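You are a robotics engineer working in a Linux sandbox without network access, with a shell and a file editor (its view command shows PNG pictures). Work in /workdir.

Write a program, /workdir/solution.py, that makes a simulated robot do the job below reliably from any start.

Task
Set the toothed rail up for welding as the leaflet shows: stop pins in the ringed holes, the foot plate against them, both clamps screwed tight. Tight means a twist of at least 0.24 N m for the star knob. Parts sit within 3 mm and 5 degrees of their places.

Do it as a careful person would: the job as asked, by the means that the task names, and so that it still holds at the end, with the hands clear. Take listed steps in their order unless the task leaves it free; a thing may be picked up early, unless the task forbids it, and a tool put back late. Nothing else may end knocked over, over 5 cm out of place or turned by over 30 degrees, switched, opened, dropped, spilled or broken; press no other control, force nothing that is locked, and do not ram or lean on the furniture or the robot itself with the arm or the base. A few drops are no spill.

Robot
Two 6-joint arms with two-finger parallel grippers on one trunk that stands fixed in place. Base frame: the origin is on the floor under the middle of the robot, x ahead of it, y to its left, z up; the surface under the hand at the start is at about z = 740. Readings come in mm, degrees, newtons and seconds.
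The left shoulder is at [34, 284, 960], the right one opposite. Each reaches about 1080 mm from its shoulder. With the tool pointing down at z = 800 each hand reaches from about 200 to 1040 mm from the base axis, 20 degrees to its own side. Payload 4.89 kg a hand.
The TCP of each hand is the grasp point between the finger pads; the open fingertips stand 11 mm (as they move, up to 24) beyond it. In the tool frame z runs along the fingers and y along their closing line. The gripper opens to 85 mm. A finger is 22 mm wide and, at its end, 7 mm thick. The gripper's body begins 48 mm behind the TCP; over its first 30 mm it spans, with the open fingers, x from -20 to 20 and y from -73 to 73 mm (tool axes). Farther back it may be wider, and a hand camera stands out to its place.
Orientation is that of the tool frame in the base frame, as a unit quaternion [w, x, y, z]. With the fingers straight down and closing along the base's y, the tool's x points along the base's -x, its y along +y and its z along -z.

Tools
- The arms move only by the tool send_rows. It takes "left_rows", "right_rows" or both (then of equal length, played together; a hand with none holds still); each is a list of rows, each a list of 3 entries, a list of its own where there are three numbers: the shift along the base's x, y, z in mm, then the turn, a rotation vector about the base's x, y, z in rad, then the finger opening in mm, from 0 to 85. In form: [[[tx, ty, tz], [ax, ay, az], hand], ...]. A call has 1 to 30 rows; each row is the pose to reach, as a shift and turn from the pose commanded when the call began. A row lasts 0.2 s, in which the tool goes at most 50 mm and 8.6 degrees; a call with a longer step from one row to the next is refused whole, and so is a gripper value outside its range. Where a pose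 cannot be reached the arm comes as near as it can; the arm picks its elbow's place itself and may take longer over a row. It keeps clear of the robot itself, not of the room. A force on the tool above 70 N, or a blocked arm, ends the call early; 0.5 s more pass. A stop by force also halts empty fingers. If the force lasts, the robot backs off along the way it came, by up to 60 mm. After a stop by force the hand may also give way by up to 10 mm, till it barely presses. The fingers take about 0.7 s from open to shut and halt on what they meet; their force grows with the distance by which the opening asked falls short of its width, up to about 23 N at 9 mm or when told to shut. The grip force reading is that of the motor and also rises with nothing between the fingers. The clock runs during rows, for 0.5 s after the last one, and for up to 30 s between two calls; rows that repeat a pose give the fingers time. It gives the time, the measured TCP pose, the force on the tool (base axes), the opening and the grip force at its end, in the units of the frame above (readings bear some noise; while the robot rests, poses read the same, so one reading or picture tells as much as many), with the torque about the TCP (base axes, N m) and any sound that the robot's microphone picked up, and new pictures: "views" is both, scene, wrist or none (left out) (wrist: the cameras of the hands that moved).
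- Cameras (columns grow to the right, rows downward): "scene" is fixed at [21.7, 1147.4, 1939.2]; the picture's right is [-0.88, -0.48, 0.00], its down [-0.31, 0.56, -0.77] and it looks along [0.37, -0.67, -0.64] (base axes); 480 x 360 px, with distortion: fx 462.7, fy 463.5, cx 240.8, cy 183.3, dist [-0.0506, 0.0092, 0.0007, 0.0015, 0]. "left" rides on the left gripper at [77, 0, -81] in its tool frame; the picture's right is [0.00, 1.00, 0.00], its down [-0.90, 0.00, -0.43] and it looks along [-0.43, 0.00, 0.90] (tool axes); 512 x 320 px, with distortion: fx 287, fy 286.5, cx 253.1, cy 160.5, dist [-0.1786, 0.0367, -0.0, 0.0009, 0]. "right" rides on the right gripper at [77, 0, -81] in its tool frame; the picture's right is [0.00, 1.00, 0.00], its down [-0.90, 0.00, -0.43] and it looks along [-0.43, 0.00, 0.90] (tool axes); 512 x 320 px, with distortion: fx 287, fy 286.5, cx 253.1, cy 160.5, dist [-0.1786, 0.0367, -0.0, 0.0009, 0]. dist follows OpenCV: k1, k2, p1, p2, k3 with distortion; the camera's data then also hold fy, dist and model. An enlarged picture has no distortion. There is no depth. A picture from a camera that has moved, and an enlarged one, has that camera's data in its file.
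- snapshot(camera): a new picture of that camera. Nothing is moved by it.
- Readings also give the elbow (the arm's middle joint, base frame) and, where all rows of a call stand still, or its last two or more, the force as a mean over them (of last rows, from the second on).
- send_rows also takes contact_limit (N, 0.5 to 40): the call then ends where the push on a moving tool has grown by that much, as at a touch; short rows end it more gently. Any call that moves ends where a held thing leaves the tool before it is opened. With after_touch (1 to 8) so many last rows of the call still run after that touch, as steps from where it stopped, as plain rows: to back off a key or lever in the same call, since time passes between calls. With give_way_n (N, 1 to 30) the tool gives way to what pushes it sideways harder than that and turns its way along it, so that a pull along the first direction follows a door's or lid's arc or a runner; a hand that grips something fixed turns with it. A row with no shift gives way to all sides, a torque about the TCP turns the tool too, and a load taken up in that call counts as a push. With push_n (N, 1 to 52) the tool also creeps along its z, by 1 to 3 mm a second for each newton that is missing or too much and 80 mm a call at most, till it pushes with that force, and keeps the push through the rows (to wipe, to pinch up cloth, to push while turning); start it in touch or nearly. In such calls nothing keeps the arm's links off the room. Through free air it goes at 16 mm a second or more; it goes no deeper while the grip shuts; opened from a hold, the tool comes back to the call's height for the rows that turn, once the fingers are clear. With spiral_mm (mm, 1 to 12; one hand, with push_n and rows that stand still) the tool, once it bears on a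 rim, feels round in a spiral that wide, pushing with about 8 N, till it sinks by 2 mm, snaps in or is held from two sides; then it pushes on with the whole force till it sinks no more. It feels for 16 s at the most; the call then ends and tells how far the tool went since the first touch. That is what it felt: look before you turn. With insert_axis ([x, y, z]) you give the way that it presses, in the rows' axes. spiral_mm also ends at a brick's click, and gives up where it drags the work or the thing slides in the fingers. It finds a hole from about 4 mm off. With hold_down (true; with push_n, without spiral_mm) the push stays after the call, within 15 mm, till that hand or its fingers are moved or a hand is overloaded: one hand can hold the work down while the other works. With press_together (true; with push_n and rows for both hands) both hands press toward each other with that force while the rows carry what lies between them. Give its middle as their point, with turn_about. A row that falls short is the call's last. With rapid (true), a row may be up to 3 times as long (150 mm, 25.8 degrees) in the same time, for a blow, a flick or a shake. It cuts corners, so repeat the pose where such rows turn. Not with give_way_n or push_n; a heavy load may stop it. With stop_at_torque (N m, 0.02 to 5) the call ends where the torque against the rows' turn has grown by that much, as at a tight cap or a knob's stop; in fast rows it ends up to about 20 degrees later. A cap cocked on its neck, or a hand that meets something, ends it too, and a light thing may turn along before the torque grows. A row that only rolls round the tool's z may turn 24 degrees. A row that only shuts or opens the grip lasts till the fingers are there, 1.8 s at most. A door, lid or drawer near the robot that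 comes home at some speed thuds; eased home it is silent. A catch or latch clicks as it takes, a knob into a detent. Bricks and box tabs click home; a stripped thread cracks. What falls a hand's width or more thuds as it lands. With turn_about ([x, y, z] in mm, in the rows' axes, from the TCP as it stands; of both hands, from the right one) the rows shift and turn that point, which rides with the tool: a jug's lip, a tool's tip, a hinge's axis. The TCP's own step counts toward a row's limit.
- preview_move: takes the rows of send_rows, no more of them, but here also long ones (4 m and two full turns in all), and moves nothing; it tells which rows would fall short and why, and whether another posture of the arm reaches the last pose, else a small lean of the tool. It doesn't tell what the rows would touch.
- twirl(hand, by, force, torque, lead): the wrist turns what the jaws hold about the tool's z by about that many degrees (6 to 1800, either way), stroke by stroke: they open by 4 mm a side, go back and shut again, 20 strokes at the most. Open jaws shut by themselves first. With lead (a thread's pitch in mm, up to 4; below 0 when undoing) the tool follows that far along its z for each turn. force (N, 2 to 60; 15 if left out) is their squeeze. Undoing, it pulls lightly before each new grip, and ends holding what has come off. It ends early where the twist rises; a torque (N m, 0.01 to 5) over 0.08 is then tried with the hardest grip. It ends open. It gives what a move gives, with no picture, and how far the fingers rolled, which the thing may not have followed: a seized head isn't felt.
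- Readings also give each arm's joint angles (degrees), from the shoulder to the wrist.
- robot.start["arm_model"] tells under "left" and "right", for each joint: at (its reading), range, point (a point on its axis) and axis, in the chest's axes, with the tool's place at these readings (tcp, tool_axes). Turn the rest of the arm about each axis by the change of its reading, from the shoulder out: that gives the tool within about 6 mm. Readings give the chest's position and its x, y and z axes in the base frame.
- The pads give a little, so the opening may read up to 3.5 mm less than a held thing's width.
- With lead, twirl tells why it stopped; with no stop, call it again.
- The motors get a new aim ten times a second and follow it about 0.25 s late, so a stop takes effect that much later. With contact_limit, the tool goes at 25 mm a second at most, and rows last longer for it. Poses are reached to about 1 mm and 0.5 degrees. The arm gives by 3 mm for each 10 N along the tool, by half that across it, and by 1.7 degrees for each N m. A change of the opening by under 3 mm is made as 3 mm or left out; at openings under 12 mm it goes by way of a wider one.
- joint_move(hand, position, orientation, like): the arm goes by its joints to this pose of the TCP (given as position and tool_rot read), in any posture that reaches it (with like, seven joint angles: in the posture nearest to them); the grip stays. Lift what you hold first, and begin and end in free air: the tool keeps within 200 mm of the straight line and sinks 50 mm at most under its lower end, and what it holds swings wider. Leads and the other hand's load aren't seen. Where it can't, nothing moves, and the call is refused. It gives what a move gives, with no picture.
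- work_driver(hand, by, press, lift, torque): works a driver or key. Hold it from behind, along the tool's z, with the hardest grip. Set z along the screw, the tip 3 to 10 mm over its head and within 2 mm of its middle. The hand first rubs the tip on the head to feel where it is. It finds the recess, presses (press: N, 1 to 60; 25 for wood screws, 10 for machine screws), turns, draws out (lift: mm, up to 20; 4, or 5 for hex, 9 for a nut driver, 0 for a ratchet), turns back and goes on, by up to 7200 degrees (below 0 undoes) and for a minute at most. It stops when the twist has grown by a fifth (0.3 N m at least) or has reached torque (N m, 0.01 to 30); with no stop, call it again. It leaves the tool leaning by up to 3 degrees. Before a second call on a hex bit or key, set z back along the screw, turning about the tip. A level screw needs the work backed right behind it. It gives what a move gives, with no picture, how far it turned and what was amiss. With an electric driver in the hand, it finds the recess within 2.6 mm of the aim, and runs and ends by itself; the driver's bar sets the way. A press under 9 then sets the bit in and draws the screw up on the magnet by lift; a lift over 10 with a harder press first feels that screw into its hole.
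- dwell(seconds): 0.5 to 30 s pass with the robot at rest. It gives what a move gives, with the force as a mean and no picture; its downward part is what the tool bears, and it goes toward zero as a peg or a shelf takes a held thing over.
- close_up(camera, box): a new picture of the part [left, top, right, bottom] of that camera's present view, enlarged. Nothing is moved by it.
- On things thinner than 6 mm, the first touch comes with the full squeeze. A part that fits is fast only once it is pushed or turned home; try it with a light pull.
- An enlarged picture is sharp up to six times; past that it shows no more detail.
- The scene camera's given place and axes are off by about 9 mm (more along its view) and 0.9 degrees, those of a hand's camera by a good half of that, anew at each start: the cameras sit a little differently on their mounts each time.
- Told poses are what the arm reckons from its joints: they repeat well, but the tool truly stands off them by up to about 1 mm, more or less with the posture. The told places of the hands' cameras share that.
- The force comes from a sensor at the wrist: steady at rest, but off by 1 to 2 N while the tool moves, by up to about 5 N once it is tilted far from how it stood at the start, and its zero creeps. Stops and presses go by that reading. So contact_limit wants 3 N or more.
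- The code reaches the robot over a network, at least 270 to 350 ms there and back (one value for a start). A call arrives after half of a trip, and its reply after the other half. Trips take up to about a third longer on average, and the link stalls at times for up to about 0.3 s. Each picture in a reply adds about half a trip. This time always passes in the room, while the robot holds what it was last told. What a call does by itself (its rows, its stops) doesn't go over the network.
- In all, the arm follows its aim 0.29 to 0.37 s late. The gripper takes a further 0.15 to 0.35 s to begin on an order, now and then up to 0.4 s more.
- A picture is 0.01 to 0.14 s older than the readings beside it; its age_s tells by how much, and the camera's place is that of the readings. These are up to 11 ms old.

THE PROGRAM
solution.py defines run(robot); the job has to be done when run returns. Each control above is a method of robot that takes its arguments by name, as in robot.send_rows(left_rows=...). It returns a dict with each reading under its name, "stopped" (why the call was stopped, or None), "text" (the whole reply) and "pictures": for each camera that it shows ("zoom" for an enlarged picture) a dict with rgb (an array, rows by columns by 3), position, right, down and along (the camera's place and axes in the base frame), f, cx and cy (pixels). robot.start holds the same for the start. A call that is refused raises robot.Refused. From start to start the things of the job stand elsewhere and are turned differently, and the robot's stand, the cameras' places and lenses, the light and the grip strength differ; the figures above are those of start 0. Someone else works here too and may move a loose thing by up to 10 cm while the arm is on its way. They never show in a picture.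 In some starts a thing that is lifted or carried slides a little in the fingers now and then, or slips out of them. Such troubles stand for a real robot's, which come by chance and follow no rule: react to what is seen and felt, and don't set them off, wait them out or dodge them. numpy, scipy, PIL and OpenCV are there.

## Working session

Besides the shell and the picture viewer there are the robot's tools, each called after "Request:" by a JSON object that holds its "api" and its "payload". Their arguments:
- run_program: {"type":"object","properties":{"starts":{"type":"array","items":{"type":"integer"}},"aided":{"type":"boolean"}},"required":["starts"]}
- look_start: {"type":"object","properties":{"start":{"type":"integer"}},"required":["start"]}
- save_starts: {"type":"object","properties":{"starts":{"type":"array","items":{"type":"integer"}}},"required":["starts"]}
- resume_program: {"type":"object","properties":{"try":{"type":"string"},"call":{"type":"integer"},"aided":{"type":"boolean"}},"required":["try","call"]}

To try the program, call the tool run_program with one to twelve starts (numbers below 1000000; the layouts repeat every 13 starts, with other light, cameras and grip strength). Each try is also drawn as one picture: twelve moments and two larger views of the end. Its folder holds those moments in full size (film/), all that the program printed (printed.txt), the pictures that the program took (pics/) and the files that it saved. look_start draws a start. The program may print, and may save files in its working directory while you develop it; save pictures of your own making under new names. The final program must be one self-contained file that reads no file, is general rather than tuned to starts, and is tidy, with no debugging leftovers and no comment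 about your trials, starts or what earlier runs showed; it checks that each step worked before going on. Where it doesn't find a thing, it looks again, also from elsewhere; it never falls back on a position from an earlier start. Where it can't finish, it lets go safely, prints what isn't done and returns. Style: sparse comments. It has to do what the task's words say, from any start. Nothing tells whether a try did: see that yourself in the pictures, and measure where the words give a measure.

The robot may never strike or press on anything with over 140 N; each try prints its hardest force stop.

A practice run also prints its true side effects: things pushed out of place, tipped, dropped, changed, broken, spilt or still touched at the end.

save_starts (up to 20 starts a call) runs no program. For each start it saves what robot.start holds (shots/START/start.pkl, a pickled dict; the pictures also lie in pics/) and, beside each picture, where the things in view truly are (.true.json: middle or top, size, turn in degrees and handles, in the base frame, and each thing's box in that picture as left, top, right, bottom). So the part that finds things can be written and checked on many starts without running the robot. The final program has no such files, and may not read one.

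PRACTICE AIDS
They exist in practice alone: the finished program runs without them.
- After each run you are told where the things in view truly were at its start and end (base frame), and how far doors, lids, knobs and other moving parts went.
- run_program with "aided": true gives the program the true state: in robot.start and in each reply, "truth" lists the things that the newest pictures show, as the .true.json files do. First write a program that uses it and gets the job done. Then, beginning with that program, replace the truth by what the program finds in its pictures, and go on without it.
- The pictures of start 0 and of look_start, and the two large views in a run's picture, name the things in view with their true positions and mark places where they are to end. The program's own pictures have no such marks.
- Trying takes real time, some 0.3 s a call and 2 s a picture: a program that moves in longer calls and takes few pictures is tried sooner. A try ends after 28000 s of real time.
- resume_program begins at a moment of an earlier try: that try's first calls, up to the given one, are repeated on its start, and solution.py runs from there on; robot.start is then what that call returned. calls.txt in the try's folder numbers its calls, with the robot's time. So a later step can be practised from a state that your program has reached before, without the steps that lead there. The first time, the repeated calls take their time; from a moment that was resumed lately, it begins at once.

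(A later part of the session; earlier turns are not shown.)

```bash
cd /workdir/dev; cat arm.py calib.py fitting.py
```

```text
from parts import *  # dev


class GiveUp(Exception):
    """A step that cannot be finished."""


class Arm:
    """One arm. Poses are in the world frame, which calibration ties to the fixture."""

    def __init__(self, robot, name):
        self.robot, self.name = robot, name
        self.side = 1 if name == 'left' else -1
        start = robot.start
        model = start['arm_model'][name]
        chest = pose(start['chest position'], np.transpose(start['chest axes']))
        self.used = [k for k, axis in enumerate(model['axis']) if any(axis)]
        self.axes = unit(np.array(model['axis'])[self.used] @ chest[:3, :3].T)
        self.pivots = put(chest, np.array(model['point'])[self.used])
        self.zero, self.range = np.array(model['at'])[self.used], np.array(model['range'])[self.used]
        self.tcp = chest @ pose(model['tcp'], Rotation.from_matrix(np.transpose(model['tool_axes'])).as_matrix())
        self.fix, self.base, self.bias, self.table = np.eye(4), np.eye(4), np.zeros(3), None
        self.read(start)
        self.opening = self.width
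        self.wide = Shot(start['pictures'][name], self.fix, self.base, self.width)
        self.T = self.wide.tool
        self.bias = self.T[:3, 3] - self.felt[:3, 3]
        self.sightings, self.moved = 0, False

    def read(self, reply):
        w, x, y, z = reply[self.name + '_tool_rot']
        self.felt = self.base @ pose(reply[self.name + '_position'] + self.bias, Rotation.from_quat([x, y, z, w]).as_matrix())
        self.width = float(reply[self.name + '_gripper_width'])
        self.force = np.array(reply[self.name + '_contact_force'], float)
        self.torque = np.array(reply[self.name + '_wrist_torque'], float)
        self.angles = np.array(reply[self.name + '_joint angles'])[self.used]

    def joints(self, T, margin=5.0):
        """Joint angles that give a pose, or None where it is out of reach."""
        q = self.zero.copy()
        roll = heading((self.tcp[:3, :3].T @ T[:3, :3] @ self.swing(T[:3, :3].T @ self.tcp[:3, 2], Z).T)[:, 0])
        q[5] += roll * np.sign(self.axes[5] @ self.tcp[:3, 2])
        for _ in range(30):
            M, axes, pivots = np.eye(4), [], []
            turns = Rotation.from_rotvec(self.axes * np.radians(q - self.zero)[:, None]).as_matrix()
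            for axis, pivot, R in zip(self.axes, self.pivots, turns):
                axes.append(M[:3, :3] @ axis)
                pivots.append(put(M, pivot))
                M = M @ pose(pivot - R @ pivot, R)
            M = M @ self.tcp
            error = np.r_[T[:3, 3] - M[:3, 3], 300 * Rotation.from_matrix(T[:3, :3] @ M[:3, :3].T).as_rotvec()]
            if norm(error) < 0.5:
                q[5] = wrap(q[5])
                room = np.minimum(q - self.range[:, 0], self.range[:, 1] - q)
                return q if room.min() >= margin and room[2] >= 2.5 * margin else None
            J = np.vstack([np.cross(axes, M[:3, 3] - pivots).T, 300 * np.transpose(axes)])
            step = np.degrees(np.linalg.solve(J.T @ J + 30 * np.eye(6), J.T @ error))
            q += step * min(1, 25 / np.abs(step).max())
            q[2] = max(q[2], 3)
        return None

    @staticmethod
    def swing(a, b, share=1.0):
        """The least rotation that takes direction a to b, or a share of it."""
        axis = np.cross(a, b)
        return turn(unit(axis), share * np.degrees(np.arctan2(norm(axis), a @ b)))

    def path(self, A, B):
        """The straight way from A to B as a function of the share done, and its angle."""
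        roll = heading((A[:3, :3].T @ self.swing(B[:3, 2], A[:3, 2]) @ B[:3, :3])[:, 0])
        if abs(roll) > 20:
            ends = [self.joints(T, -5) for T in (A, B)]
            if all(q is not None for q in ends):
                wrist = (ends[1][5] - ends[0][5]) * np.sign(self.axes[5] @ self.tcp[:3, 2])
                roll = wrist + wrap(roll - wrist)
        lean = np.degrees(np.arccos(np.clip(A[:3, 2] @ B[:3, 2], -1, 1)))
        return (lambda s: pose(A[:3, 3] + s * (B[:3, 3] - A[:3, 3]),
                               self.swing(A[:3, 2], B[:3, 2], s) @ A[:3, :3] @ turn(Z, s * roll))), np.hypot(lean, roll)

    def shares(self, A, B, pace, ease=True):
        """Steps along the straight way from A to B, at most `pace` mm and 8 degrees apart."""
        steps = max(norm(B[:3, 3] - A[:3, 3]) / pace, self.path(A, B)[1] / 8.0)
        n = int(np.ceil(steps + ease * min(steps, 2) + 1e-6))
        speed = np.minimum(np.minimum(np.arange(n), np.arange(n)[::-1]) + 1, 3 if ease else 1)
        return np.cumsum(speed) / speed.sum()

    def rows(self, poses, openings):
        back, rows, last = self.base[:3, :3].T, [], np.zeros(3)
        for T, opening in zip(poses, np.broadcast_to(openings, len(poses))):
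            v = back @ Rotation.from_matrix(T[:3, :3] @ self.T[:3, :3].T).as_rotvec()
            last = min(v, v - 2 * np.pi * unit(v), key=lambda w: norm(w - last))
            rows.append([(back @ (T[:3, 3] - self.T[:3, 3])).tolist(), last.tolist(), float(np.clip(opening, 0, 85))])
        return {self.name + '_rows': rows}

    def reaches(self, stops):
        """Whether the robot's own preview lets the arm pass through these poses."""
        poses = [way(s) for A, B in zip([self.T, *stops], stops) for way, angle in [self.path(A, B)]
                 for s in np.linspace(0, 1, int(angle / 70) + 2)[1:]]
        try:
            text = self.robot.preview_move(**self.rows(poses[:30], self.opening))['text']
        except self.robot.Refused as e:
            log('preview refused', e)  # dev
            return True
        if 'fall short' in text: log('preview', text, level=2)  # dev
        return 'would fall short' not in text

    def send(self, poses, openings, **options):
        """Plays poses as rows; True if the call ran to its end."""
        reply = self.robot.send_rows(**self.rows(poses, openings), **options)
        log('send', self.name, len(poses), options, poses[-1][:3, 3] - self.T[:3, 3], 'F', reply[self.name + '_contact_force'], reply[self.name + '_wrist_torque'], 'w', reply[self.name + '_gripper_width'], reply['stopped'] or '', extra(reply), level=2)  # dev
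        self.read(reply)
        self.opening, self.stop, self.moved = float(np.ravel(openings)[-1]), reply['stopped'], True
        if 'out of reach' in reply['text']: log('SHORT', [l[:150] for l in reply['text'].split('\n') if 'out of reach' in l], level=2)  # dev
        if self.stop and 'asked' not in self.stop and 'it sank' not in self.stop: log('STOP', self.stop[:64], self.width, self.felt[:3, 3].round(), self.force, level=2 if 'held' in self.stop else 1)  # dev
        short = 'out of reach' in reply['text'] and np.abs(untwist(inv(poses[-1]) @ self.felt)).max() > 1.5
        if short or 'push_n' in options or 'give_way_n' in options:
            self.T, self.sightings = self.felt, 0
        elif self.stop:
            line = [self.T, *poses]
            shares = np.linspace(0, 1, 21)
            stops = [A @ twist(s * untwist(inv(A) @ B)) for A, B in zip(line, line[1:]) for s in shares]
            near = min(stops, key=lambda T: norm(untwist(inv(T) @ self.felt)))
            self.T = near if norm(near[:3, 3] - self.felt[:3, 3]) < 3 else self.felt
            self.sightings = min(self.sightings, 3 if self.T is near else 0)
        else:
            self.T = poses[-1]
        return not (self.stop or short)

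    def play(self, poses, opening=None, **options):
        opening = self.opening if opening is None else opening
        return all(self.send(poses[k:k + 30], opening, **options) for k in range(0, len(poses), 30))

    def move(self, T, opening=None, pace=40.0, **options):
        """Goes straight to a pose; False if it was stopped."""
        way = self.path(self.T, T)[0]
        return self.play([way(s) for s in self.shares(self.T, T, pace, 'contact_limit' not in options)], opening, **options)

    def shift(self, by, **options):
        return self.move(pose(by) @ self.T, **options)

    def grip(self, opening):
        self.send([self.T, self.T], opening)

    def look(self, at=None, radius=None, free=True):
        """A picture, enlarged about a point if one is given. In free air it also tells where the tool is."""
        if at is None:
            pic = self.robot.snapshot(camera=self.name)['pictures'][self.name]
        else:
            Q = put(inv(self.T @ MOUNT @ self.fix), at)
            size = self.wide.size
            half = np.clip(self.wide.f[0] * radius / norm(Q), size[1] / 10, size[1] / 2) * size / size[1]
            middle = np.clip(self.wide.pixel(Q), half, size - half)
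            pic = self.robot.close_up(camera=self.name, box=np.r_[middle - half, middle + half].round().tolist())['pictures']['zoom']
        shot = Shot(pic, self.fix, self.base, self.width, self.table)
        shot.id = record(self, pic)  # dev
        if free and self.moved:
            # The arm settles up to half a millimetre off its command, so the command is known as a running mean.
            error = untwist(inv(self.T) @ shot.tool)
            self.sightings = 1 if np.abs(error).max() > 1.5 else min(self.sightings + 1, 8)
            self.T, self.moved = self.T @ twist(error / self.sightings), False
        return shot

    def aim(self, at, distance, yaw=0.0, pitch=0.0, above=5.0):
        """The tool pose from which the camera sees a point, `above` degrees over the picture's middle."""
        R = turn(Z, yaw) @ turn(Y, -pitch) @ DOWN
        sight = R @ MOUNT[:3, :3] @ turn(X, above) @ Z
        return pose(at - distance * sight - R @ MOUNT[:3, 3], R)
from arm import *  # dev


def ring_centres(shot, z):
    """Where a shot shows yellow rings round something dark, taken to lie at height z."""
    r, g, b = np.moveaxis(shot.rgb + 4, 2, 0)
    yellow = np.minimum(r, 1.25 * g) - 1.25 * b
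    centres = []
    for share in (0.5, 0.35, 0.22):
        mask = (yellow > share * np.percentile(yellow, 99.9)).astype(np.uint8)
        lines, family = cv2.findContours(mask, cv2.RETR_CCOMP, cv2.CHAIN_APPROX_NONE)
        for line, kin in zip(lines, [] if family is None else family[0]):
            if kin[3] >= 0 and len(line) > 12:
                inner, outer = (shot.at_height(c[:, 0], z) for c in (line, lines[kin[3]]))
                centre = inner.mean(0)
                a, b = norm(inner - centre, axis=1), norm(outer - centre, axis=1)
                if 9 < a.mean() < 15 and 13 < np.median(b) < 20 and a.std() < 1.6 and all(norm(centre - c) > 20 for c in centres):
                    centres.append(centre)
    return centres


def fixture_from_rings(centres):
    for trio in itertools.permutations(centres, 3):
        F = pose(R=turn(Z, heading(trio[2] - trio[0]) - heading(RINGS[2] - RINGS[0])))
        F[:3, 3] = np.mean(trio - put(F, RINGS), 0)
        if norm(put(F, RINGS) - trio, axis=1).max() < 8:
            return F
    return None


def calibrate(shots, F, height_known=False):
    """The camera's mounting error and the fixture's pose, from several views of the fixture."""
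    sigma = np.array([6, 6, 6, 1, 1, 1, 20, 20, 0.15 if height_known else 10, 0.15, 0.15, 5, 0.5], float)
    pairs = []
    for shot in shots:
        for centre in ring_centres(shot, F[2, 3]):
            gaps = norm(put(F, RINGS) - centre, axis=1)
            if gaps.min() < 30:
                pairs.append((shot, RINGS[gaps.argmin()], shot.project(centre)))
    if len(pairs) < 2 * len(shots):
        return None

    def seen(x, shot, P):
        return shot.pixel(put(inv(shot.told @ twist(x[:6])) @ F @ twist(x[6:12]), P))

    x = np.zeros(13)
    for scale in (30, 10, 3, 1):
        x = solve(lambda x: np.concatenate([seen(x, s, P) - uv for s, P, uv in pairs]), 1.0, sigma, scale, x)
    for reach in (2.0, 1.5, 1.5):
        T, edges = F @ twist(x[6:12]), []
        for shot in shots:
            shot.correct(twist(x[:6]), np.eye(4))
            P, t = FIXTURE.visible(T, shot, [(STUD, T @ pose(s)) for s in STUDS])
            outward = np.cross(t, Z)
            keep = (P[:, 2] > 0) | (((put(inv(T), shot.eye) - P) * outward).sum(1) < 0) & (P[:, 2] == 0)
            uv, n = normals(shot, put(T, P[keep]), t[keep] @ T[:3, :3].T)
            offset, weight = match(shot, uv, n, reach)
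            radius = norm(P[keep, None] - RINGS, axis=2).min(1)
            glow = np.where(radius < 16, np.sign(radius - 14), 0)
            edges.append((shot, P[keep], uv + n * offset[:, None], n, weight, glow))

        def residual(x):
            return np.concatenate([((seen(x, s, P) - uv) * n).sum(1) + x[12] * glow
                                   for s, P, uv, n, _, glow in edges])

        weights = np.concatenate([e[4] for e in edges])
        x = solve(residual, 0.1 * weights, sigma, 0.7, x)
    error = np.median(np.abs(residual(x))[weights > 0.5])
    log('calibration', x, error, len(pairs), level=2)  # dev
    return (twist(x[:6]), F @ twist(x[6:12])) if error < 0.35 else None
from calib import *  # dev


def fit(part, T, shots, sigma, others=(), frame=None, crosswise=False):
    """Fits a part's edges to shots. sigma is how far it may be off, along and about the axes of `frame`.

    With `crosswise`, only edges that run across the picture count. Returns the pose and the share of edges found."""
    frame = pose(put(T, part.middle)) if frame is None else frame
    sigma, local = np.asarray(sigma, float), inv(frame) @ T
    dice = np.random.default_rng(0).uniform(-1, 1, (2500, 6))

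    def placed(x):
        return frame @ twist(x) @ local

    def edges(x):
        for shot in shots:
            P, t = part.visible(placed(x), shot, others)
            uv, n = normals(shot, put(placed(x), P), t @ placed(x)[:3, :3].T)
            keep = np.abs(n[:, 1]) >= 0.6 * crosswise
            if keep.any():
                yield shot, P[keep], uv[keep], n[keep]

    x = np.zeros(6)
    for share in (2.2, 0.6):
        tries = x + share * sigma * dice
        merit, count = np.zeros(len(tries)), 0
        for shot, P, uv, n in edges(x):
            J = np.stack([((shot.project(put(placed(x + 0.01 * e), P)) - uv) * n).sum(1) / 0.01 for e in np.eye(6)])
            offsets = (tries - x) @ J
            reach = int(min(np.abs(offsets).max(), 60)) + 1
            s, g = profiles(shot, uv, n, reach)
            g = gaussian_filter1d(g / (g + 8), max(reach / 8, 0.5), axis=1)
            merit += g[np.arange(len(P)), np.clip(np.round((offsets - s[0]) * 2).astype(int), 0, len(s) - 1)].sum(1)
            count += len(P)
        if count < 12:
            return T, 0.0
        x = tries[np.argmax(merit / count - 0.003 * ((tries / np.maximum(sigma, 1e-6)) ** 2).sum(1))]
    for reach in (3.0, 2.0, 1.5):
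        found = [(shot, P, uv + n * offset[:, None], n, weight)
                 for shot, P, uv, n in edges(x) for offset, weight in [match(shot, uv, n, reach)]]
        if not found:
            return T, 0.0

        def residual(x):
            return np.concatenate([((shot.project(put(placed(x), P)) - uv) * n).sum(1) for shot, P, uv, n, _ in found])

        weights = np.concatenate([f[4] for f in found])
        x = solve(residual, 0.1 * weights, sigma, reach / 2.2, x)
    return placed(x), float(np.mean(weights * np.exp(-0.5 * (residual(x) / 0.9) ** 2)))
```

```bash
cd /workdir/dev; cat sight.py loose.py
```

```text
from fitting import *  # dev


def rise(x, at, width):
    return np.clip((x - at) / width + 0.5, 0, 1)


def table_colour(shots, F):
    """The table's colour as one camera sees it round the fixture, in logarithms."""
    P = put(F, np.c_[circle(230, n=200), np.full(200, -FIXTURE_HEIGHT)])
    L = np.log(np.vstack([s.sample(uv[s.inside(uv)], cv2.blur(s.rgb, (5, 5))) for s in shots for uv in [s.project(P)]]) + 4)
    chroma = L - L[:, 1:2]
    alike = norm(chroma[:, None] - chroma, axis=2) < 0.03
    green = chroma.sum(1) < np.percentile(chroma.sum(1), 60)
    return np.median(L[alike[np.argmax(alike.sum(1) * green)]], 0)


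def colours(shot):
    """How much each pixel looks like each material, judged against the table."""
    if shot.colours is None:
        L = np.log(cv2.GaussianBlur(shot.rgb, (0, 0), 1) + 4)
        D = L - shot.table
        bare = (np.abs(D - D[..., 1:2]).max(2) < 0.05) & (D[..., 1] > -0.5)
        if bare.mean() > 0.03:
            D = L - np.median(L[bare], 0)
        a, b, light = D[..., 0] - D[..., 1], D[..., 2] - D[..., 1], D[..., 1]
        red, brass = rise(a + b, 0.55, 0.2), rise(-a - b, 0.14, 0.14) * rise(a, 0.08, 0.06)
        wood = rise(a, 0.19, 0.08) * rise(-b, 0.06, 0.08) * (1 - red) * (1 - brass)
        plain = (1 - red) * (1 - brass) * (1 - wood)
        grey = rise(a + b, 0.11, 0.08) * plain
        shot.colours = dict(red=red, brass=brass, wood=wood, grey=grey, steel=grey * rise(light, -1.05, 0.25),
                            dark=np.maximum(grey * rise(-light, 0.65, 0.25), plain * rise(-light, 1.35, 0.3)))
    return shot.colours


def silhouette(part, T, shot, corner=(0, 0), size=None):
    mask = np.zeros(tuple(shot.size if size is None else size)[::-1], np.uint8)
    for solid in part.solids:
        a, b = (shot.project(put(T @ solid.frame, np.c_[solid.outline, np.full(len(solid.outline), z)])) - corner
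                for z in solid.z)
        for share in np.linspace(0, 1, int(min(np.abs(a - b).max(), 200) / 2) + 2):
            cv2.fillPoly(mask, [np.round(8 * (a + share * (b - a))).astype(np.int32)], 1, shift=3)
    return mask


def colour_map(shot, colour, known):
    """A colour's map without the fingers and the known things."""
    hidden = np.max([silhouette(part, T, shot) for part, T in [*shot.screens, *known]], 0)
    return (colours(shot)[colour] * (1 - cv2.dilate(hidden, np.ones((3, 3), np.uint8)))).astype(np.float32)


def overlap(part, T, shot, image, slack=0.0):
    """How well a part's silhouette matches a colour map, after the best level shift of up to `slack` mm."""
    centre = put(T, part.middle)
    scale = shot.f[0] / norm(centre - shot.eye)
    band, reach = int(3 * scale) + 2, int(slack * scale)
    uv = shot.project(put(T, part.hull))
    corner = np.floor(uv.min(0)).astype(int) - band - 1
    size = np.ceil(uv.max(0)).astype(int) + band + 2 - corner
    if size.max() > 1500:
        return 0.0, T
    mask = silhouette(part, T, shot, corner, size)
    rim = cv2.dilate(mask, cv2.getStructuringElement(cv2.MORPH_ELLIPSE, (2 * band + 1,) * 2)) - mask
    kernel = (mask / max(mask.sum(), 1) - rim / max(rim.sum(), 1)).astype(np.float32)
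    window = cv2.warpAffine(image, np.c_[np.eye(2), reach - corner], tuple(map(int, size + 2 * reach)))
    _, score, _, at = cv2.minMaxLoc(cv2.matchTemplate(window, kernel, cv2.TM_CCORR))
    return score, pose(shot.at_height(shot.project(centre) + at - reach, centre[2])[0] - centre) @ T


def resting(part, rest, yaw, at):
    """A part's pose in one of its ways to rest, with its middle over a point of the surface."""
    R = turn(Z, yaw) @ rest.R
    return pose([*(at - R @ part.middle)[:2], at[2] + rest.raised - (part.hull @ R[2]).min()], R)


def guesses(part, shot, image, at, keep):
    """The likeliest poses of a part near a point of the surface."""
    found = []
    for rest in part.rests:
        tried = [overlap(part, resting(part, rest, yaw, at), shot, image, 0.5 * part.radius + 5)
                 for yaw in np.arange(0, rest.period, min(15, 800 / part.radius))]
        for _ in range(2):
            if tried:
                best = max(tried, key=lambda t: t[0])[1]
                tried = [t for t in tried if (t[1][:3, :3] * best[:3, :3]).sum() < 2.4]
                found.append(overlap(part, best, shot, image, 6))
    return sorted(found, key=lambda t: -t[0])[:keep]


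def spot(part, shot, known, F):
    """Where a shot seems to show a part: (score, pose) for each patch of its colour."""
    image, table = colour_map(shot, part.colour, known), F[2, 3] - FIXTURE_HEIGHT
    radius = part.radius * shot.f[0] / (shot.eye[2] - table)
    smooth = cv2.GaussianBlur(image, (0, 0), 0.25 * radius)
    peaks = (smooth == cv2.dilate(smooth, np.ones((int(0.3 * radius) * 2 + 1,) * 2, np.uint8))) & (smooth > 0.15)
    found = []
    for v, u in sorted(np.argwhere(peaks), key=lambda p: -smooth[tuple(p)])[:12]:
        at = shot.at_height([u, v], F[2, 3] + 10)[0] - 10 * Z
        if np.any(np.abs(put(inv(F), at)[:2]) > (150, 100)):
            at = shot.at_height([u, v], table + 12)[0] - 12 * Z
        if 250 < at[0] < 1200 and abs(at[1]) < 700:
            found += guesses(part, shot, image, at, 1)
    return found


def distinct(part, found, least):
    """The best of the sightings at each place."""
    kept = []
    for score, T in sorted(found, key=lambda t: -t[0]):
        if score > least and all(norm(put(T, part.middle) - put(U, part.middle)) > 0.7 * part.radius + 3 for U in kept):
            kept.append(T)
    return kept


def find_leaflet(shots, F):
    """The pose of the leaflet's stand, from its pale face against the table."""
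    def grid(xs, ys, slope):
        return np.array([[x, y, slope * y] for x in xs for y in ys])

    face = grid(np.linspace(-205, 205, 21), (4, 12, 30), 265 / 193)
    table = np.vstack([grid(np.linspace(-205, 205, 21), (-6, -18), 0), grid((-225, -250, 225, 250), (-10, -5, 0, 5), 0)])
    P, weight = np.vstack([face, table]), np.r_[np.full(len(face), 1 / len(face)), np.full(len(table), -1 / len(table))]
    images = [cv2.blur(colour_map(s, 'grey', [(FIXTURE, F)]), (5, 5)) for s in shots]
    best, spread = np.array([F[0, 3] + 230, F[1, 3], -90]), np.array([130, 300, 30])
    for _ in range(4):
        tries = best + spread * np.random.default_rng(0).uniform(-1, 1, (4000, 3))
        W = np.einsum('kij,nj->kni', Rotation.from_euler('z', tries[:, 2:], degrees=True).as_matrix(), P)
        W += np.c_[tries[:, :2], np.full(len(tries), F[2, 3] - FIXTURE_HEIGHT)][:, None]
        seen = np.max([s.sample(uv, image) * s.inside(uv) for s, image in zip(shots, images) for uv in [s.project(W)]], 0)
        best, spread, score = tries[np.argmax(seen @ weight)], spread / 3, (seen @ weight).max()
    log('leaflet', best, score, level=2)  # dev
    return pose([*best[:2], F[2, 3] - FIXTURE_HEIGHT], turn(Z, best[2])) if score > 0.4 else None
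from sight import *  # dev


def depth_map(shot, known):
    """How far off the known things are, pixel by pixel."""
    P = np.vstack([put(T, part.skin) for part, T in known if part is not LEAFLET])
    uv = np.round(shot.project(P)).astype(int)
    keep, depth = shot.inside(uv), np.full(shot.size[::-1], 1e4, np.float32)
    np.minimum.at(depth, (uv[keep, 1], uv[keep, 0]), norm(P[keep] - shot.eye, axis=1).astype(np.float32))
    return cv2.erode(depth, np.ones((int(shot.f[0] / 130) + 1,) * 2, np.uint8))


def covered(shot, things):
    return cv2.dilate(np.max([silhouette(p, T, shot) for p, T in [*shot.screens, *things]], 0), np.ones((5, 5), np.uint8)) > 0


def lightness(shot):
    return np.log(cv2.GaussianBlur(shot.rgb, (0, 0), 1).mean(2) + 4)


def evidence(part, shot, known, F):
    """How much each pixel looks like a part; not a number where a known thing looks alike."""
    image = colours(shot)[part.colour].copy()
    v, u = np.mgrid[:shot.size[1], :shot.size[0]]
    P = put(inv(F), shot.at_height(np.c_[u.ravel(), v.ravel()], F[2, 3]))[:, :2].reshape(*u.shape, 2)
    top, rings = np.all(np.abs(P) < (148, 98), axis=2), norm(P[:, :, None] - RINGS[:, :2], axis=3).min(2) < 18
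    bare = top & ~rings & (norm(P % 50 - 25, axis=2) > 10.5) & ~covered(shot, [k for k in known if k[0] is not FIXTURE])
    if part.family == 'grey':
        image[covered(shot, [(FIXTURE, F)])] = np.nan
    if part.colour == 'steel' and bare.sum() > 2000:
        # On the fixture, steel is what is lighter than the fixture's own smooth shading.
        light, (x, y) = lightness(shot), np.moveaxis(P / 100, 2, 0)
        terms = np.stack([x ** 0, x, y, x * x, x * y, y * y], 2)
        lighter = light - np.percentile(light[bare], 35)
        for spread in (0.15, 0.1, 0.06, 0.06):
            w = 1 / (1 + (lighter[bare][::7] / spread) ** 2)
            lighter = light - terms @ np.linalg.lstsq(terms[bare][::7] * w[:, None], light[bare][::7] * w, rcond=None)[0]
        image[top] = (rise(lighter, 0.16, 0.14) * colours(shot)['grey'])[top]
    image[covered(shot, [(p, T) for p, T in known if p.family == part.family and p is not FIXTURE])] = np.nan
    if part is KNOB:
        image[(colours(shot)['brass'] > 0.5) & ~rings & ~covered(shot, [k for k in known if k[0] is PIN])] = 1
    return image.astype(np.float32)


def stars(shots, known, F):
    """Where the outline of an upright knob seems to show on the fixture, whose tone it shares."""
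    y, x = np.mgrid[-120:121, -170:171]
    P, edges = put(F, np.dstack([x, y, np.full(x.shape, 25)])), []
    for shot in shots:
        sharp, uv = np.hypot(*np.gradient(lightness(shot))), shot.project(P)
        hidden = shot.sample(uv, np.float32(covered(shot, [k for k in known if k[0] is not FIXTURE]))) + ~shot.inside(uv)
        edges.append(np.where(hidden, 0.3, shot.sample(uv, np.float32(sharp / (sharp + 0.02)))))
    scores = []
    for yaw in range(0, 60, 6):
        line, body = np.zeros((2, 45, 45), np.float32)
        corners = np.round(8 * (star_outline() @ turn(Z, yaw)[:2, :2].T + 22)).astype(np.int32)
        cv2.polylines(line, [corners], True, 1, shift=3)
        cv2.circle(body, (22, 22), 13, 1, -1)
        scores.append(cv2.filter2D(np.mean(edges, 0).astype(np.float32), -1, line / line.sum() - body / body.sum()))
    score = np.where((np.abs(x) < 150) & (np.abs(y) < 100), np.max(scores, 0), 0)
    return [P.reshape(-1, 3)[score.argmax()] - 12 * Z]


class Cloud:
    """Where in a box of space several shots agree that there is something of a part's colour."""

    def __init__(self, part, shots, known, F, centre, half, cell):
        table = F[2, 3] - FIXTURE_HEIGHT
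        self.part, self.low, self.cell = part, np.r_[centre[:2] - half, table - 10], cell
        shape = (np.array([2 * half, 2 * half, 140]) / cell).astype(int)
        self.P = P = self.low + cell * np.indices(shape).reshape(3, -1).T
        self.facets = np.random.default_rng(0).permutation(np.vstack([s.facets() for s in part.solids]))
        total, count, shown = np.zeros((3, len(P)), np.float32)
        for shot in shots:
            uv = shot.project(P)
            value = shot.sample(uv, evidence(part, shot, known, F))
            clear = shot.inside(uv) & (norm(P - shot.eye, axis=1) < shot.sample(uv, depth_map(shot, known)) + 1)
            valid = clear & ~np.isnan(value)
            total += np.where(valid, np.log(0.04 + np.nan_to_num(value)), 0)
            count += valid
            shown += clear
        V = np.where(count > 1, np.exp(total / np.maximum(count, 1)), np.nan)
        V[(shown == 0) | (P[:, 2] < table) | (count == 1) & (total < -1)] = 0
        self.V = V.reshape(shape).astype(np.float32)

    def blurred(self, mm):
        weight = gaussian_filter(1.0 - np.isnan(self.V), mm / self.cell)
        return np.where(weight > 0.3, gaussian_filter(np.nan_to_num(self.V), mm / self.cell) / np.maximum(weight, 0.3), np.nan)

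    def lumps(self):
        """The middles of the lumps that are about as big as the part, the likeliest first."""
        labels = label(np.nan_to_num(self.V) > 0.5, np.ones((3, 3, 3)))[0].ravel()
        sizes = np.bincount(labels) * self.cell ** 3 / self.part.volume
        found = []
        for k in np.flatnonzero((sizes > 0.1) & (sizes < 15)):
            P = self.P[labels == k]
            found.append((abs(np.log(sizes[k] / 1.5)), np.r_[P[:, :2].mean(0), np.percentile(P[:, 2], 35)]))
        return [at for _, at in sorted(found, key=lambda f: f[0])]

    def merit(self, V, step, n, R, p):
        """How well the part's surface follows the cloud's, for many turns R and middles p."""
        points = np.vstack([self.facets[:n, :3] - self.part.middle + side * step * self.facets[:n, 3:] for side in (-0.7, 1)])
        merits = []
        for k in range(0, len(R), 2000):
            cells = np.float32(R[k:k + 2000] / self.cell) @ np.float32(points.T)
            cells += ((p[k:k + 2000] - self.low) / self.cell + 0.5)[..., None]
            inner, outer = np.split(V.ravel()[np.ravel_multi_index(cells.astype(np.int32).swapaxes(0, 1), V.shape, mode='clip')], 2, 1)
            merits.append(np.nansum(inner - outer, 1) + 0.3 * np.nansum(inner - 0.7, 1))
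        return np.concatenate(merits) / (len(points) / 2)

    def poses(self, centre, keep):
        """The part's likeliest poses near a point, by a random search that narrows step by step."""
        part, dice, n = self.part, np.random.default_rng(0), int(2500 * self.part.radius)
        R, p = Rotation.random(n, dice).as_matrix(), centre + dice.normal(0, 3 + part.radius / 7, (n, 3)) * (1, 1, 0.7)
        best = np.argsort(-self.merit(self.blurred(3), 3.5, 60, R, p))[:300]
        R, p = R[best], p[best]
        lever = np.minimum(part.radius, np.ptp(part.hull, axis=0)[[1, 0, 0]] + 20) / 2
        for blur, spreads, n in ((2.5, (4, 3, 2.5, 2), 80), (1, (2, 1.5, 1, 1, 0.6, 0.6), 200)):
            V = self.blurred(blur)
            for spread in spreads:
                moves = dice.normal(0, spread, (24 * len(R), 6)) * dice.uniform(0, 1, (24 * len(R), 6))
                moves[::24] = 0
                R, p = np.repeat(R, 24, 0) @ Rotation.from_rotvec(moves[:, 3:] / lever).as_matrix(), np.repeat(p, 24, 0) + moves[:, :3]
                merits = self.merit(V, 2 + blur / 2, n, R, p).reshape(-1, 24)
                best = merits.argmax(1) + 24 * np.arange(len(merits))
                R, p = R[best], p[best]
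        found = []
        for k in np.argsort(-merits.max(1)):
            T = pose(p[k] - R[k] @ part.middle, R[k])
            if len(found) < keep and all(part.tree.query(put(inv(U) @ T, part.hull))[0].max() > 3 for U in found):
                found.append(T)
        return found


def flipped(part, T, axis):
    """A pose turned over about the middle of the part's main body."""
    body = part.solids[0]
    middle = put(body.frame, np.r_[body.loops[0].min(0) + body.loops[0].max(0), sum(body.z)] / 2)
    return T @ pose(middle, turn(axis, 180)) @ pose(-middle)


def settle(part, shots, known, F, centre, seeds=()):
    """How sure it is that a part lies anyhow near a point, and its pose. Seeds are poses worth a try."""
    cloud = Cloud(part, shots, known, F, centre, part.radius + 35, 1.5 if part.radius < 50 else 2.5)
    others = [(p, T) for p, T in known if norm(put(T, p.middle) - centre) < 120 + p.radius]
    V, tilt = cloud.blurred(1), min(5.0, 150 / part.radius)

    def judged(T, spread=1.0):
        T, quality = fit(part, T, shots, spread * np.array([1.5, 1.5, 1.5, tilt, tilt, tilt]), others)
        return quality + 0.4 * cloud.merit(V, 2.5, 300, T[None, :3, :3], put(T, part.middle)[None])[0], quality, T

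    fits = sorted(map(judged, cloud.poses(centre, 6)), key=lambda f: -f[0])
    fits += [judged(flipped(part, f[2], axis)) for f in fits[:2] for axis in (X, Y, Z)]
    fits += [judged(T, 2.5) for T in seeds]
    score, quality, T = judged(max(fits, key=lambda f: f[0])[2], 0.5)
    log('settled', part.name, untwist(T), '%.2f %.2f' % (score, quality), np.array([f[0] for f in fits]), [s.id for s in shots], level=2)  # dev
    return score, flipped(part, T, X) if part is FOOT and T[2, 2] < 0 else T
```

```bash
cd /workdir/dev; cat plan.py job.py
```

```text
from sight import *  # dev


class Relief:
    """The heights of everything on the table, widened by three margins."""
    CORNER, SHAPE = np.array([150, -850]), (1250, 1700)

    def __init__(self, things, table):
        heights = np.full(self.SHAPE, table, np.float32)
        for part, T in things:
            P = put(T, part.skin)
            np.maximum.at(heights, self.cells(P), P[:, 2].astype(np.float32))
        self.table = table
        self.maps = [cv2.dilate(heights, cv2.getStructuringElement(cv2.MORPH_ELLIPSE, (2 * r + 1,) * 2)) for r in (2, 5, 10)]

    def cells(self, P):
        return tuple(np.clip(np.round(P[:, :2] - self.CORNER).astype(int), 0, np.array(self.SHAPE) - 1).T)

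    def gaps(self, P):
        """How far points stand clear of it all, for each margin."""
        cells = self.cells(P)
        return np.array([(P[:, 2] - heights[cells]).min() for heights in self.maps])


Grip = collections.namedtuple('Grip', 'G width cost')
Plan = collections.namedtuple('Plan', 'cost grip goal open_to_take open_to_leave')


def grips(across, width, holds, leans=(0,), down=-Z):
    """Tool poses in a part's frame. A hold is (point, how far the fingertips pass it, cost)."""
    found = []
    for (point, depth, cost), lean, side in itertools.product(holds, leans, (1, -1)):
        z, y = turn(across, lean) @ down, side * across
        found.append(Grip(pose(point + z * (depth - tip(width)), np.stack([np.cross(y, z), y, z], 1)), width, cost))
    return found


def both_ways(*angles):
    return sorted({sign * a for a in angles for sign in (1, -1)})


def flat_grips(height):
    """Grips for a plate that lies flat: a corner of each pad takes its side edge."""
    return [g for lean in both_ways(32, 45, 58, 90) for side in [np.sign(lean)] for a in [np.radians(abs(lean))]
            for g in grips(X, 48, [((0, side * (1.2 - 11 * np.cos(a)), height + 8 * np.sin(2 * a)), 0, 3)], (lean,))]


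ALL_ROUND = both_ways(0, 10, 20, 32, 45, 58, 70, 80, 90, 105, 120, 135, 150, 165, 180)
GRIPS = {
    PIN: [g for a in range(0, 180, 15) for g in grips(
        turn(Z, a) @ Y, 24, [((0, 0, 13), 9, 0), ((0, 0, 16), 6.5, 0.3), ((0, 0, 13), 5, 0.5), ((0, 0, 8), 6, 0.6),
                             ((0, 0, 12), 2.5, 4)], ALL_ROUND)] +
         grips(Z, 38, [((0, 0, 5), 7, 2)], ALL_ROUND, X),
    FOOT: grips(Y, 50, [((x - 1, 0, 4), 2.5, abs(x) / 10) for x in (0, -12, 12)]),
    TOOTHED: grips(Y, 5, [((x, 0, 30), 13, abs(x + 5) / 10) for x in (-5, -15, 5)]),
    END: grips(X, 48, [((0, 0, 35), depth, (15 - depth) / 10) for depth in (15, 9, 5)]) + flat_grips(26),
    RIB: grips(X, 48, [((0, 0, 28), 8, 0), ((0, 0, 28), 3, 1)]) + flat_grips(24),
    CLAMP: grips(Y, 22, [((x, 0, 14), depth, abs(x + 3) / 10 + (7 - depth) / 5) for x in (-3, -10, -17, 4, 14)
                         for depth in (7, 4.5, 3)], both_ways(0, 9.5, 20, 30)) +
           grips(X, 58, [((1, 0, 14), 4.5, 3)], ALL_ROUND),
    KNOB: [g for a in (0, 60, 120) for g in grips(turn(Z, a) @ Y, 35, [((0, 0, 17), 7, 0), ((0, 0, 17), 3, 1)], ALL_ROUND)],
}


class Planner:
    """Chooses grips for one arm among the things of one relief."""

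    def __init__(self, arm, part, relief):
        self.arm, self.part, self.relief, self.judged = arm, part, relief, {}

    def room(self, P, width):
        """The cost of the hand's standing at P, and how wide it may open there."""
        key = (P.round(2) + 0.0).tobytes(), width
        if key not in self.judged:
            def cost(opening):
                tight = self.relief.gaps(put(P, hand_points(opening))) < 0.7
                return np.inf if tight[0] else tight @ np.array([0, 1.0, 0.4])

            free = cost(width) < np.inf and all(self.arm.joints(pose(h * Z) @ P) is not None for h in (0, 50))
            self.judged[key] = min((cost(width + play) + extra, width + play)
                                   for play, extra in ((12, 0), (8, 0.5), (5, 1.5))) if free else (np.inf, 0)
        return self.judged[key]

    def direct(self, T, goals, facing=None):
        """The best way to take the part from T to one of the goals, with the tool facing as asked there; or None."""
        def posture(P):
            tilt = np.degrees(np.arccos(np.clip(-P[..., 2, 2], -1, 1)))
            return np.where(tilt < 66, (tilt / 30) ** 2, np.inf) + 0.15 * (1 - P[..., 1, 1])

        options = GRIPS[self.part]
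        G = np.array([g.G for g in options])
        takes, leaves = T @ G, np.reshape(goals, (-1, 1, 4, 4)) @ G
        costs = posture(takes) + posture(leaves) + [g.cost for g in options]
        if facing is not None:
            costs[(leaves[..., :3, :3] * facing).sum((-1, -2)) < 2.99] = np.inf
        best = Plan(np.inf, None, None, 0, 0)
        for i, k in zip(*np.unravel_index(np.argsort(costs, axis=None), costs.shape)):
            if costs[i, k] >= best.cost - 0.05:
                break
            first, take = self.room(takes[k], options[k].width)
            if costs[i, k] + first < best.cost:
                second, leave = self.room(leaves[i, k], options[k].width)
                if costs[i, k] + first + second < best.cost:
                    best = Plan(costs[i, k] + first + second, options[k], goals[i], take, leave)
        return best if best.grip else None

    def free_spot(self):
        """A bare piece of table where the arm works easily."""
        bare = cv2.distanceTransform((self.relief.maps[0] < self.relief.table + 1).astype(np.uint8), cv2.DIST_L2, 3)
        spots = np.array([[x, y * self.arm.side, self.relief.table] for x in range(580, 800, 15) for y in range(100, 500, 15)])
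        merit = np.minimum(bare[self.relief.cells(spots)], self.part.radius + 110)
        return spots[np.argmax(merit - 0.05 * norm(spots[:, :2] - (660, 280 * self.arm.side), axis=1))]

    def by_stages(self, T, goals, facing):
        """A first step where no one grip serves: the part is laid on the table so that a later one does."""
        spot = self.free_spot()
        stages = [resting(self.part, rest, yaw, spot) for rest in self.part.rests if rest.stable
                  for yaw in np.arange(0, rest.period, 30)]
        for _ in range(2):
            onward = [(plan.cost, S) for S in stages for plan in [self.direct(S, goals, facing)] if plan]
            plans = [(cost + plan.cost, plan) for cost, S in onward for plan in [self.direct(T, [S])] if plan]
            if plans:
                return min(plans, key=lambda p: p[0])[1]
            goals, facing = [S for _, S in onward], None
        return None
from plan import *  # dev


class Thing:
    """A part at pose T. While it is held, G is the tool's pose in its frame."""

    def __init__(self, part, T, placed):
        self.part, self.T, self.placed = part, T, placed
        self.measured, self.standing = placed, False
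        self.G = self.width = None

    @property
    def centre(self):
        return put(self.T, self.part.middle)


class Bench:
    """What is known of the table, and how to look at it and move over it."""
    CALIBRATION_VIEWS = ((0, 22, 270), (-60, -10, 230), (-120, -8, 270), (0, -12, 210), (120, -8, 240), (60, 0, 280))
    SURVEY_VIEWS = ((190, 150, 5), (130, 330, 0), (-50, 330, -12))

    def __init__(self, robot):
        self.left, self.right = Arm(robot, 'left'), Arm(robot, 'right')
        self.F, self.things, self.active, self.lost_at = None, [], None, None
        _J.append(self)  # dev

    @property
    def table(self):
        return self.F[2, 3] - FIXTURE_HEIGHT

    def items(self, *but):
        return [(t.part, t.T) for t in self.things if t not in but]

    def relief(self, *but):
        return Relief(self.items(*but), self.table)

    def park(self, arm):
        home = pose([480, 450 * arm.side, 1060], DOWN)
        if self.things:
            self.travel(arm, home)
        else:
            arm.move(home)

    def use(self, arm):
        if self.active is not arm:
            self.park(self.left if arm is self.right else self.right)
        self.active = arm
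        return arm

    def travel(self, arm, T, opening=None, held=None, relief=None):
        """Goes to a pose over everything in the way; False if it didn't get there."""
        relief = relief or self.relief(held)
        points = np.vstack([hand_points(round(w))[::3] for w in {arm.width, opening or arm.width}])
        if held:
            points = np.vstack([points, put(inv(held.G), held.part.skin[::5])])
        way, angle = arm.path(arm.T, T)
        length = norm(T[:3, 3] - arm.T[:3, 3]) + 3 * angle
        shares = np.linspace(0, 1, int(length / 12) + 2)
        need = np.array([max(0, 20 - relief.gaps(P)[2], self.table + 42 - P[:, 2].min())
                         for s in shares for P in [put(way(s), points)]])
        lift = (need - 0.6 * length * np.abs(shares[:, None] - shares)).max(1)
        start = arm.T
        steps = arm.shares(start, T, 32)
        poses = [pose(np.interp(s, shares, lift) * Z) @ way(s) for s in steps]
        return ((lift[0] < 2 or arm.move(pose(lift[0] * Z) @ start)) and arm.play(poses, opening)
                and (lift[-1] < 0.1 or arm.move(T, pace=5, contact_limit=8)))

    def calibrate(self, arm):
        """Finds the camera's mounting error and ties the arm's frame to the fixture."""
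        self.use(arm)
        F = self.F
        for x, y in ((690, 0), (600, 0), (780, 0), (690, 150), (690, -150)):
            if F is None:
                arm.move(arm.aim(np.array([x, y, TABLE_Z + FIXTURE_HEIGHT]), 400, 0, -10))
                F = fixture_from_rings(ring_centres(arm.look(), TABLE_Z + FIXTURE_HEIGHT))
        if F is None:
            raise GiveUp('the fixture with its three ringed holes was not found')
        for aside in (0, 20, -20):
            shots = []
            for yaw, pitch, distance in self.CALIBRATION_VIEWS:
                arm.move(arm.aim(put(F, [-45, 0, 0]), distance, yaw + aside, pitch))
                shots.append(arm.look())
            found = calibrate(shots, F)
            if found:
                break
        else:
            raise GiveUp(f'the {arm.name} camera could not be calibrated on the fixture')
        F = found[1]
        arm.move(pose(put(F, [0, -50, tip(12) + 8]), DOWN), 12)
        if not arm.shift(-16 * Z, pace=2, contact_limit=4):
            F[2, 3] = arm.look(free=False).tool[2, 3] - tip(arm.width)
            found = calibrate(shots, F, True) or found
        arm.shift(100 * Z, opening=85)
        arm.fix, F = found
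        if self.F is None:
            self.F = pose(F[:3, 3], turn(Z, heading(F[:, 0])))
        arm.base = self.F @ inv(F)
        arm.T = arm.base @ arm.T
        for shot in shots:
            shot.correct(arm.fix, arm.base)
        arm.table = table_colour(shots, self.F)

    def survey(self, arm):
        """Wide pictures of one side of the table."""
        self.use(arm)
        shots = []
        for x, y, pitch in self.SURVEY_VIEWS:
            T = arm.aim(np.array([self.F[0, 3] + x, self.F[1, 3] + y * arm.side, self.table]), 400, 0, pitch)
            if self.things:
                self.travel(arm, T, 85)
            else:
                arm.move(T, 85)
            shots.append(arm.look())
        return shots

    def lookalikes(self, part, *but):
        """The known things whose colour could be taken for this part's."""
        greys = {'grey', 'steel', 'dark'}
        return [(p, T) for p, T in self.items(*but) if p is LEAFLET or p.colour == part.colour or {p.colour, part.colour} <= greys]

    def sightings(self, part, shots, least):
        known = self.lookalikes(part)
        return distinct(part, [f for shot in shots for f in spot(part, shot, known, self.F)], least)

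    def add(self, part, T, placed=False):
        self.things.append(Thing(part, T, placed))
        return self.things[-1]

    def loose(self, part):
        return [t for t in self.things if t.part is part and not t.placed]

    def missing(self, part):
        return COUNTS[part] - sum(t.part is part for t in self.things)

    def set_up(self):
        self.calibrate(self.left)
        shots = self.survey(self.left)
        self.calibrate(self.right)
        shots += self.survey(self.right)
        self.add(FIXTURE, self.F, True)
        for stud in STUDS:
            self.add(STUD, self.F @ pose(stud), True)
        leaflet = find_leaflet(shots, self.F)
        if leaflet is not None:
            self.add(LEAFLET, leaflet, True)
        for part in (HOLDER, BLOCK, BATTEN, PIN, CLAMP, FOOT, KNOB):
            for T in self.sightings(part, shots, 0.3 if part is BATTEN else 0.52)[:COUNTS[part]]:
                self.add(part, T)
        for t in self.things[3:]: log('seen', t.part.name, t.centre, level=2)  # dev
        return True

    def view(self, arm, at, radius=None, slant=0.0, azimuths=(0,), distance=None):
        """A picture of a point, looking about `slant` degrees from the vertical toward one of the azimuths."""
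        relief, distance = self.relief(), distance or 190 + 0.6 * radius
        wanted = np.array([turn(Z, a) @ turn(Y, -slant) @ -Z for a in azimuths])
        options = []
        for yaw, pitch, above, more in itertools.product(range(-150, 151, 30), range(-12, 40, 6), (12, 0), (0, 50)):
            T = arm.aim(at, distance + more, yaw, pitch, above)
            sight = unit(at - put(T, MOUNT[:3, 3]))
            miss = np.degrees(np.arccos(np.clip(wanted @ sight, -1, 1))).min()
            hidden = relief.gaps(at - np.arange(30, 120, 3)[:, None] * sight)[0] < 5
            options.append((miss + abs(yaw) / 30 + abs(pitch) / 10 + more / 8 + 15 * hidden, T))
        for _, T in sorted(options, key=lambda o: o[0]):
            if relief.gaps(put(T, hand_points(85)))[2] > 25 and arm.joints(T) is not None and arm.reaches([T]):
                if self.travel(arm, T, 85, relief=relief):
                    return arm.look(at if radius else None, radius)
        raise GiveUp('there is no place to look from')

    def floor(self, at):
        on_fixture = np.all(np.abs(put(inv(self.F), at)[:2]) < (150, 100))
        return np.r_[at[:2], self.F[2, 3] if on_fixture else self.table]

    def neighbours(self, thing):
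        return [(t.part, t.T) for t in self.things if t is not thing and norm(t.centre - thing.centre) < 150 + t.part.radius]

    def examine(self, arm, thing):
        """Measures a loose thing from two sides; False if it isn't where it was thought to be."""
        part, radius = thing.part, thing.part.radius + 40
        masks = self.lookalikes(part, thing, *[t for t in self.things if t.part is part and not t.measured])
        first = self.view(arm, thing.centre, radius)
        found = guesses(part, first, colour_map(first, part.colour, masks), self.floor(thing.centre), 6)
        if found[0][0] < 0.45:
            log('EXAMINE nothing', part.name, thing.centre, '%.2f' % found[0][0], first.id)  # dev
            return False
        thing.T = found[0][1]
        lengthwise = heading(thing.T[:, 2 if part is PIN else 0])
        round_thing = part is KNOB or part is PIN and abs(thing.T[2, 2]) > 0.7
        shots = [first, self.view(arm, thing.centre, radius, 42, (0, 60, -60) if round_thing else (lengthwise + 90, lengthwise - 90))]
        images = [colour_map(s, part.colour, masks) for s in shots]
        fits = []
        for _, T in found:
            T, quality = fit(part, T, shots, [2.5, 2.5, 0.5, 0.5, 0.5, 5], self.neighbours(thing))
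            fits.append((quality + np.mean([overlap(part, T, s, im)[0] for s, im in zip(shots, images)]), quality, T))
        score, quality, thing.T = max(fits, key=lambda f: f[0])
        log('examined', part.name, untwist(thing.T), np.array([f[:2] for f in fits]).ravel(), [s.id for s in shots], level=2)  # dev
        thing.measured = quality > 0.38 and score > 1.0
        if not thing.measured: log('EXAMINE poor', part.name, thing.centre, '%.2f %.2f' % (score, quality), first.id)  # dev
        return thing.measured

    def read_holder(self, arm):
        """Finds the plates that stand in the holder's grooves."""
        for _ in range(2):
            holder = (self.loose(HOLDER) or [self.search(HOLDER, put(self.F, (-300, 0, 0)))])[0]
            if holder is None:
                return
            across = heading(holder.T[:, 1])
            shots = [self.view(self.use(arm), holder.centre, 130, slant, (across, across + 180), 300) for slant in (0, 42)]
            holder.T, quality = fit(HOLDER, holder.T, shots, [5, 5, 0.5, 0.3, 0.3, 3])
            log('holder', untwist(holder.T), 'q %.2f' % quality, [s.id for s in shots], level=2)  # dev
            if quality > 0.35:
                return self.read_grooves(holder, shots)
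            self.things.remove(holder)

    def read_grooves(self, holder, shots):
        self.things = [t for t in self.things if not t.standing]
        image = colour_map(shots[1], 'steel', [(FIXTURE, self.F)])
        for part in PLATES:
            count = self.missing(part)
            found, span = [], 115 - part.hull[:, 0].max()
            plates = [t for t in self.things if t.standing]
            for x, y, yaw in itertools.product(np.arange(-span, span + 1, 16), (-32, 32), (0, 180)[:1 + (part is TOOTHED)]):
                T = holder.T @ pose((x, y, 6 - part.hull[:, 2].min()), turn(Z, yaw))
                if count and overlap(part, T, shots[1], image)[0] > 0.05:
                    T, quality = fit(part, T, shots, [5, 0.5, 0.7, 1, 0.5, 0.4], [(t.part, t.T) for t in [holder, *plates]], T)
                    if all(np.any(np.abs(put(inv(t.T), T[:3, 3])[:2]) > (t.part.hull[:, 0].max() + 10, 20)) for t in plates):
                        found.append((quality, T))
            log('holder', part.name, np.sort([f[0] for f in found])[::-1][:8], level=2)  # dev
            for T in distinct(part, found, 0.45)[:count]:
                self.add(part, T).standing = True
                log('  ', untwist(inv(holder.T) @ T), level=2)  # dev

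    def arm_for(self, part, at):
        across = at[1] - np.clip(self.F[1, 3], -40, 40)
        return self.left if across > (-150 if part.colour == 'steel' else 150) else self.right

    def search(self, part, near):
        """Looks for a loose part, first about a point and then all over the table."""
        places = [self.F[:3, 3] + (x, y, -FIXTURE_HEIGHT) for x in (-90, 130) for y in (-350, 0, 350)]
        for at in [self.floor(near), *sorted(places, key=lambda p: norm(p - near))]:
            shot = self.view(self.use(self.arm_for(part, at)), at, distance=370)
            found = self.sightings(part, [shot], 0.42)[:2]
            log('  search', at.round(), shot.id, [put(T, part.middle).round() for T in found], level=1 if found else 2)  # dev
            for T in found:
                thing = self.add(part, T)
                if self.examine(self.use(self.arm_for(part, thing.centre)), thing):
                    return thing
                self.things.remove(thing)
        return None

    def find(self, part, goal):
        """A loose part of this kind, freshly measured by the arm that is then in use."""
        near, self.lost_at = self.lost_at, None
        if part in PLATES and (near is not None or not self.loose(part)):
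            self.read_holder(self.left)
        if near is not None and self.missing(part):
            thing = self.search(part, near)
            if thing:
                return thing
        for thing in sorted(self.loose(part), key=lambda t: norm(t.centre - goal)):
            arm = self.use(self.arm_for(part, thing.centre))
            if thing.standing or self.examine(arm, thing):
                return thing
            self.things.remove(thing)
            thing = self.search(part, thing.centre)
            if thing:
                return thing
        thing = self.search(part, goal)
        if thing is None:
            raise GiveUp(f'no loose {part.name} was found')
        return thing
```

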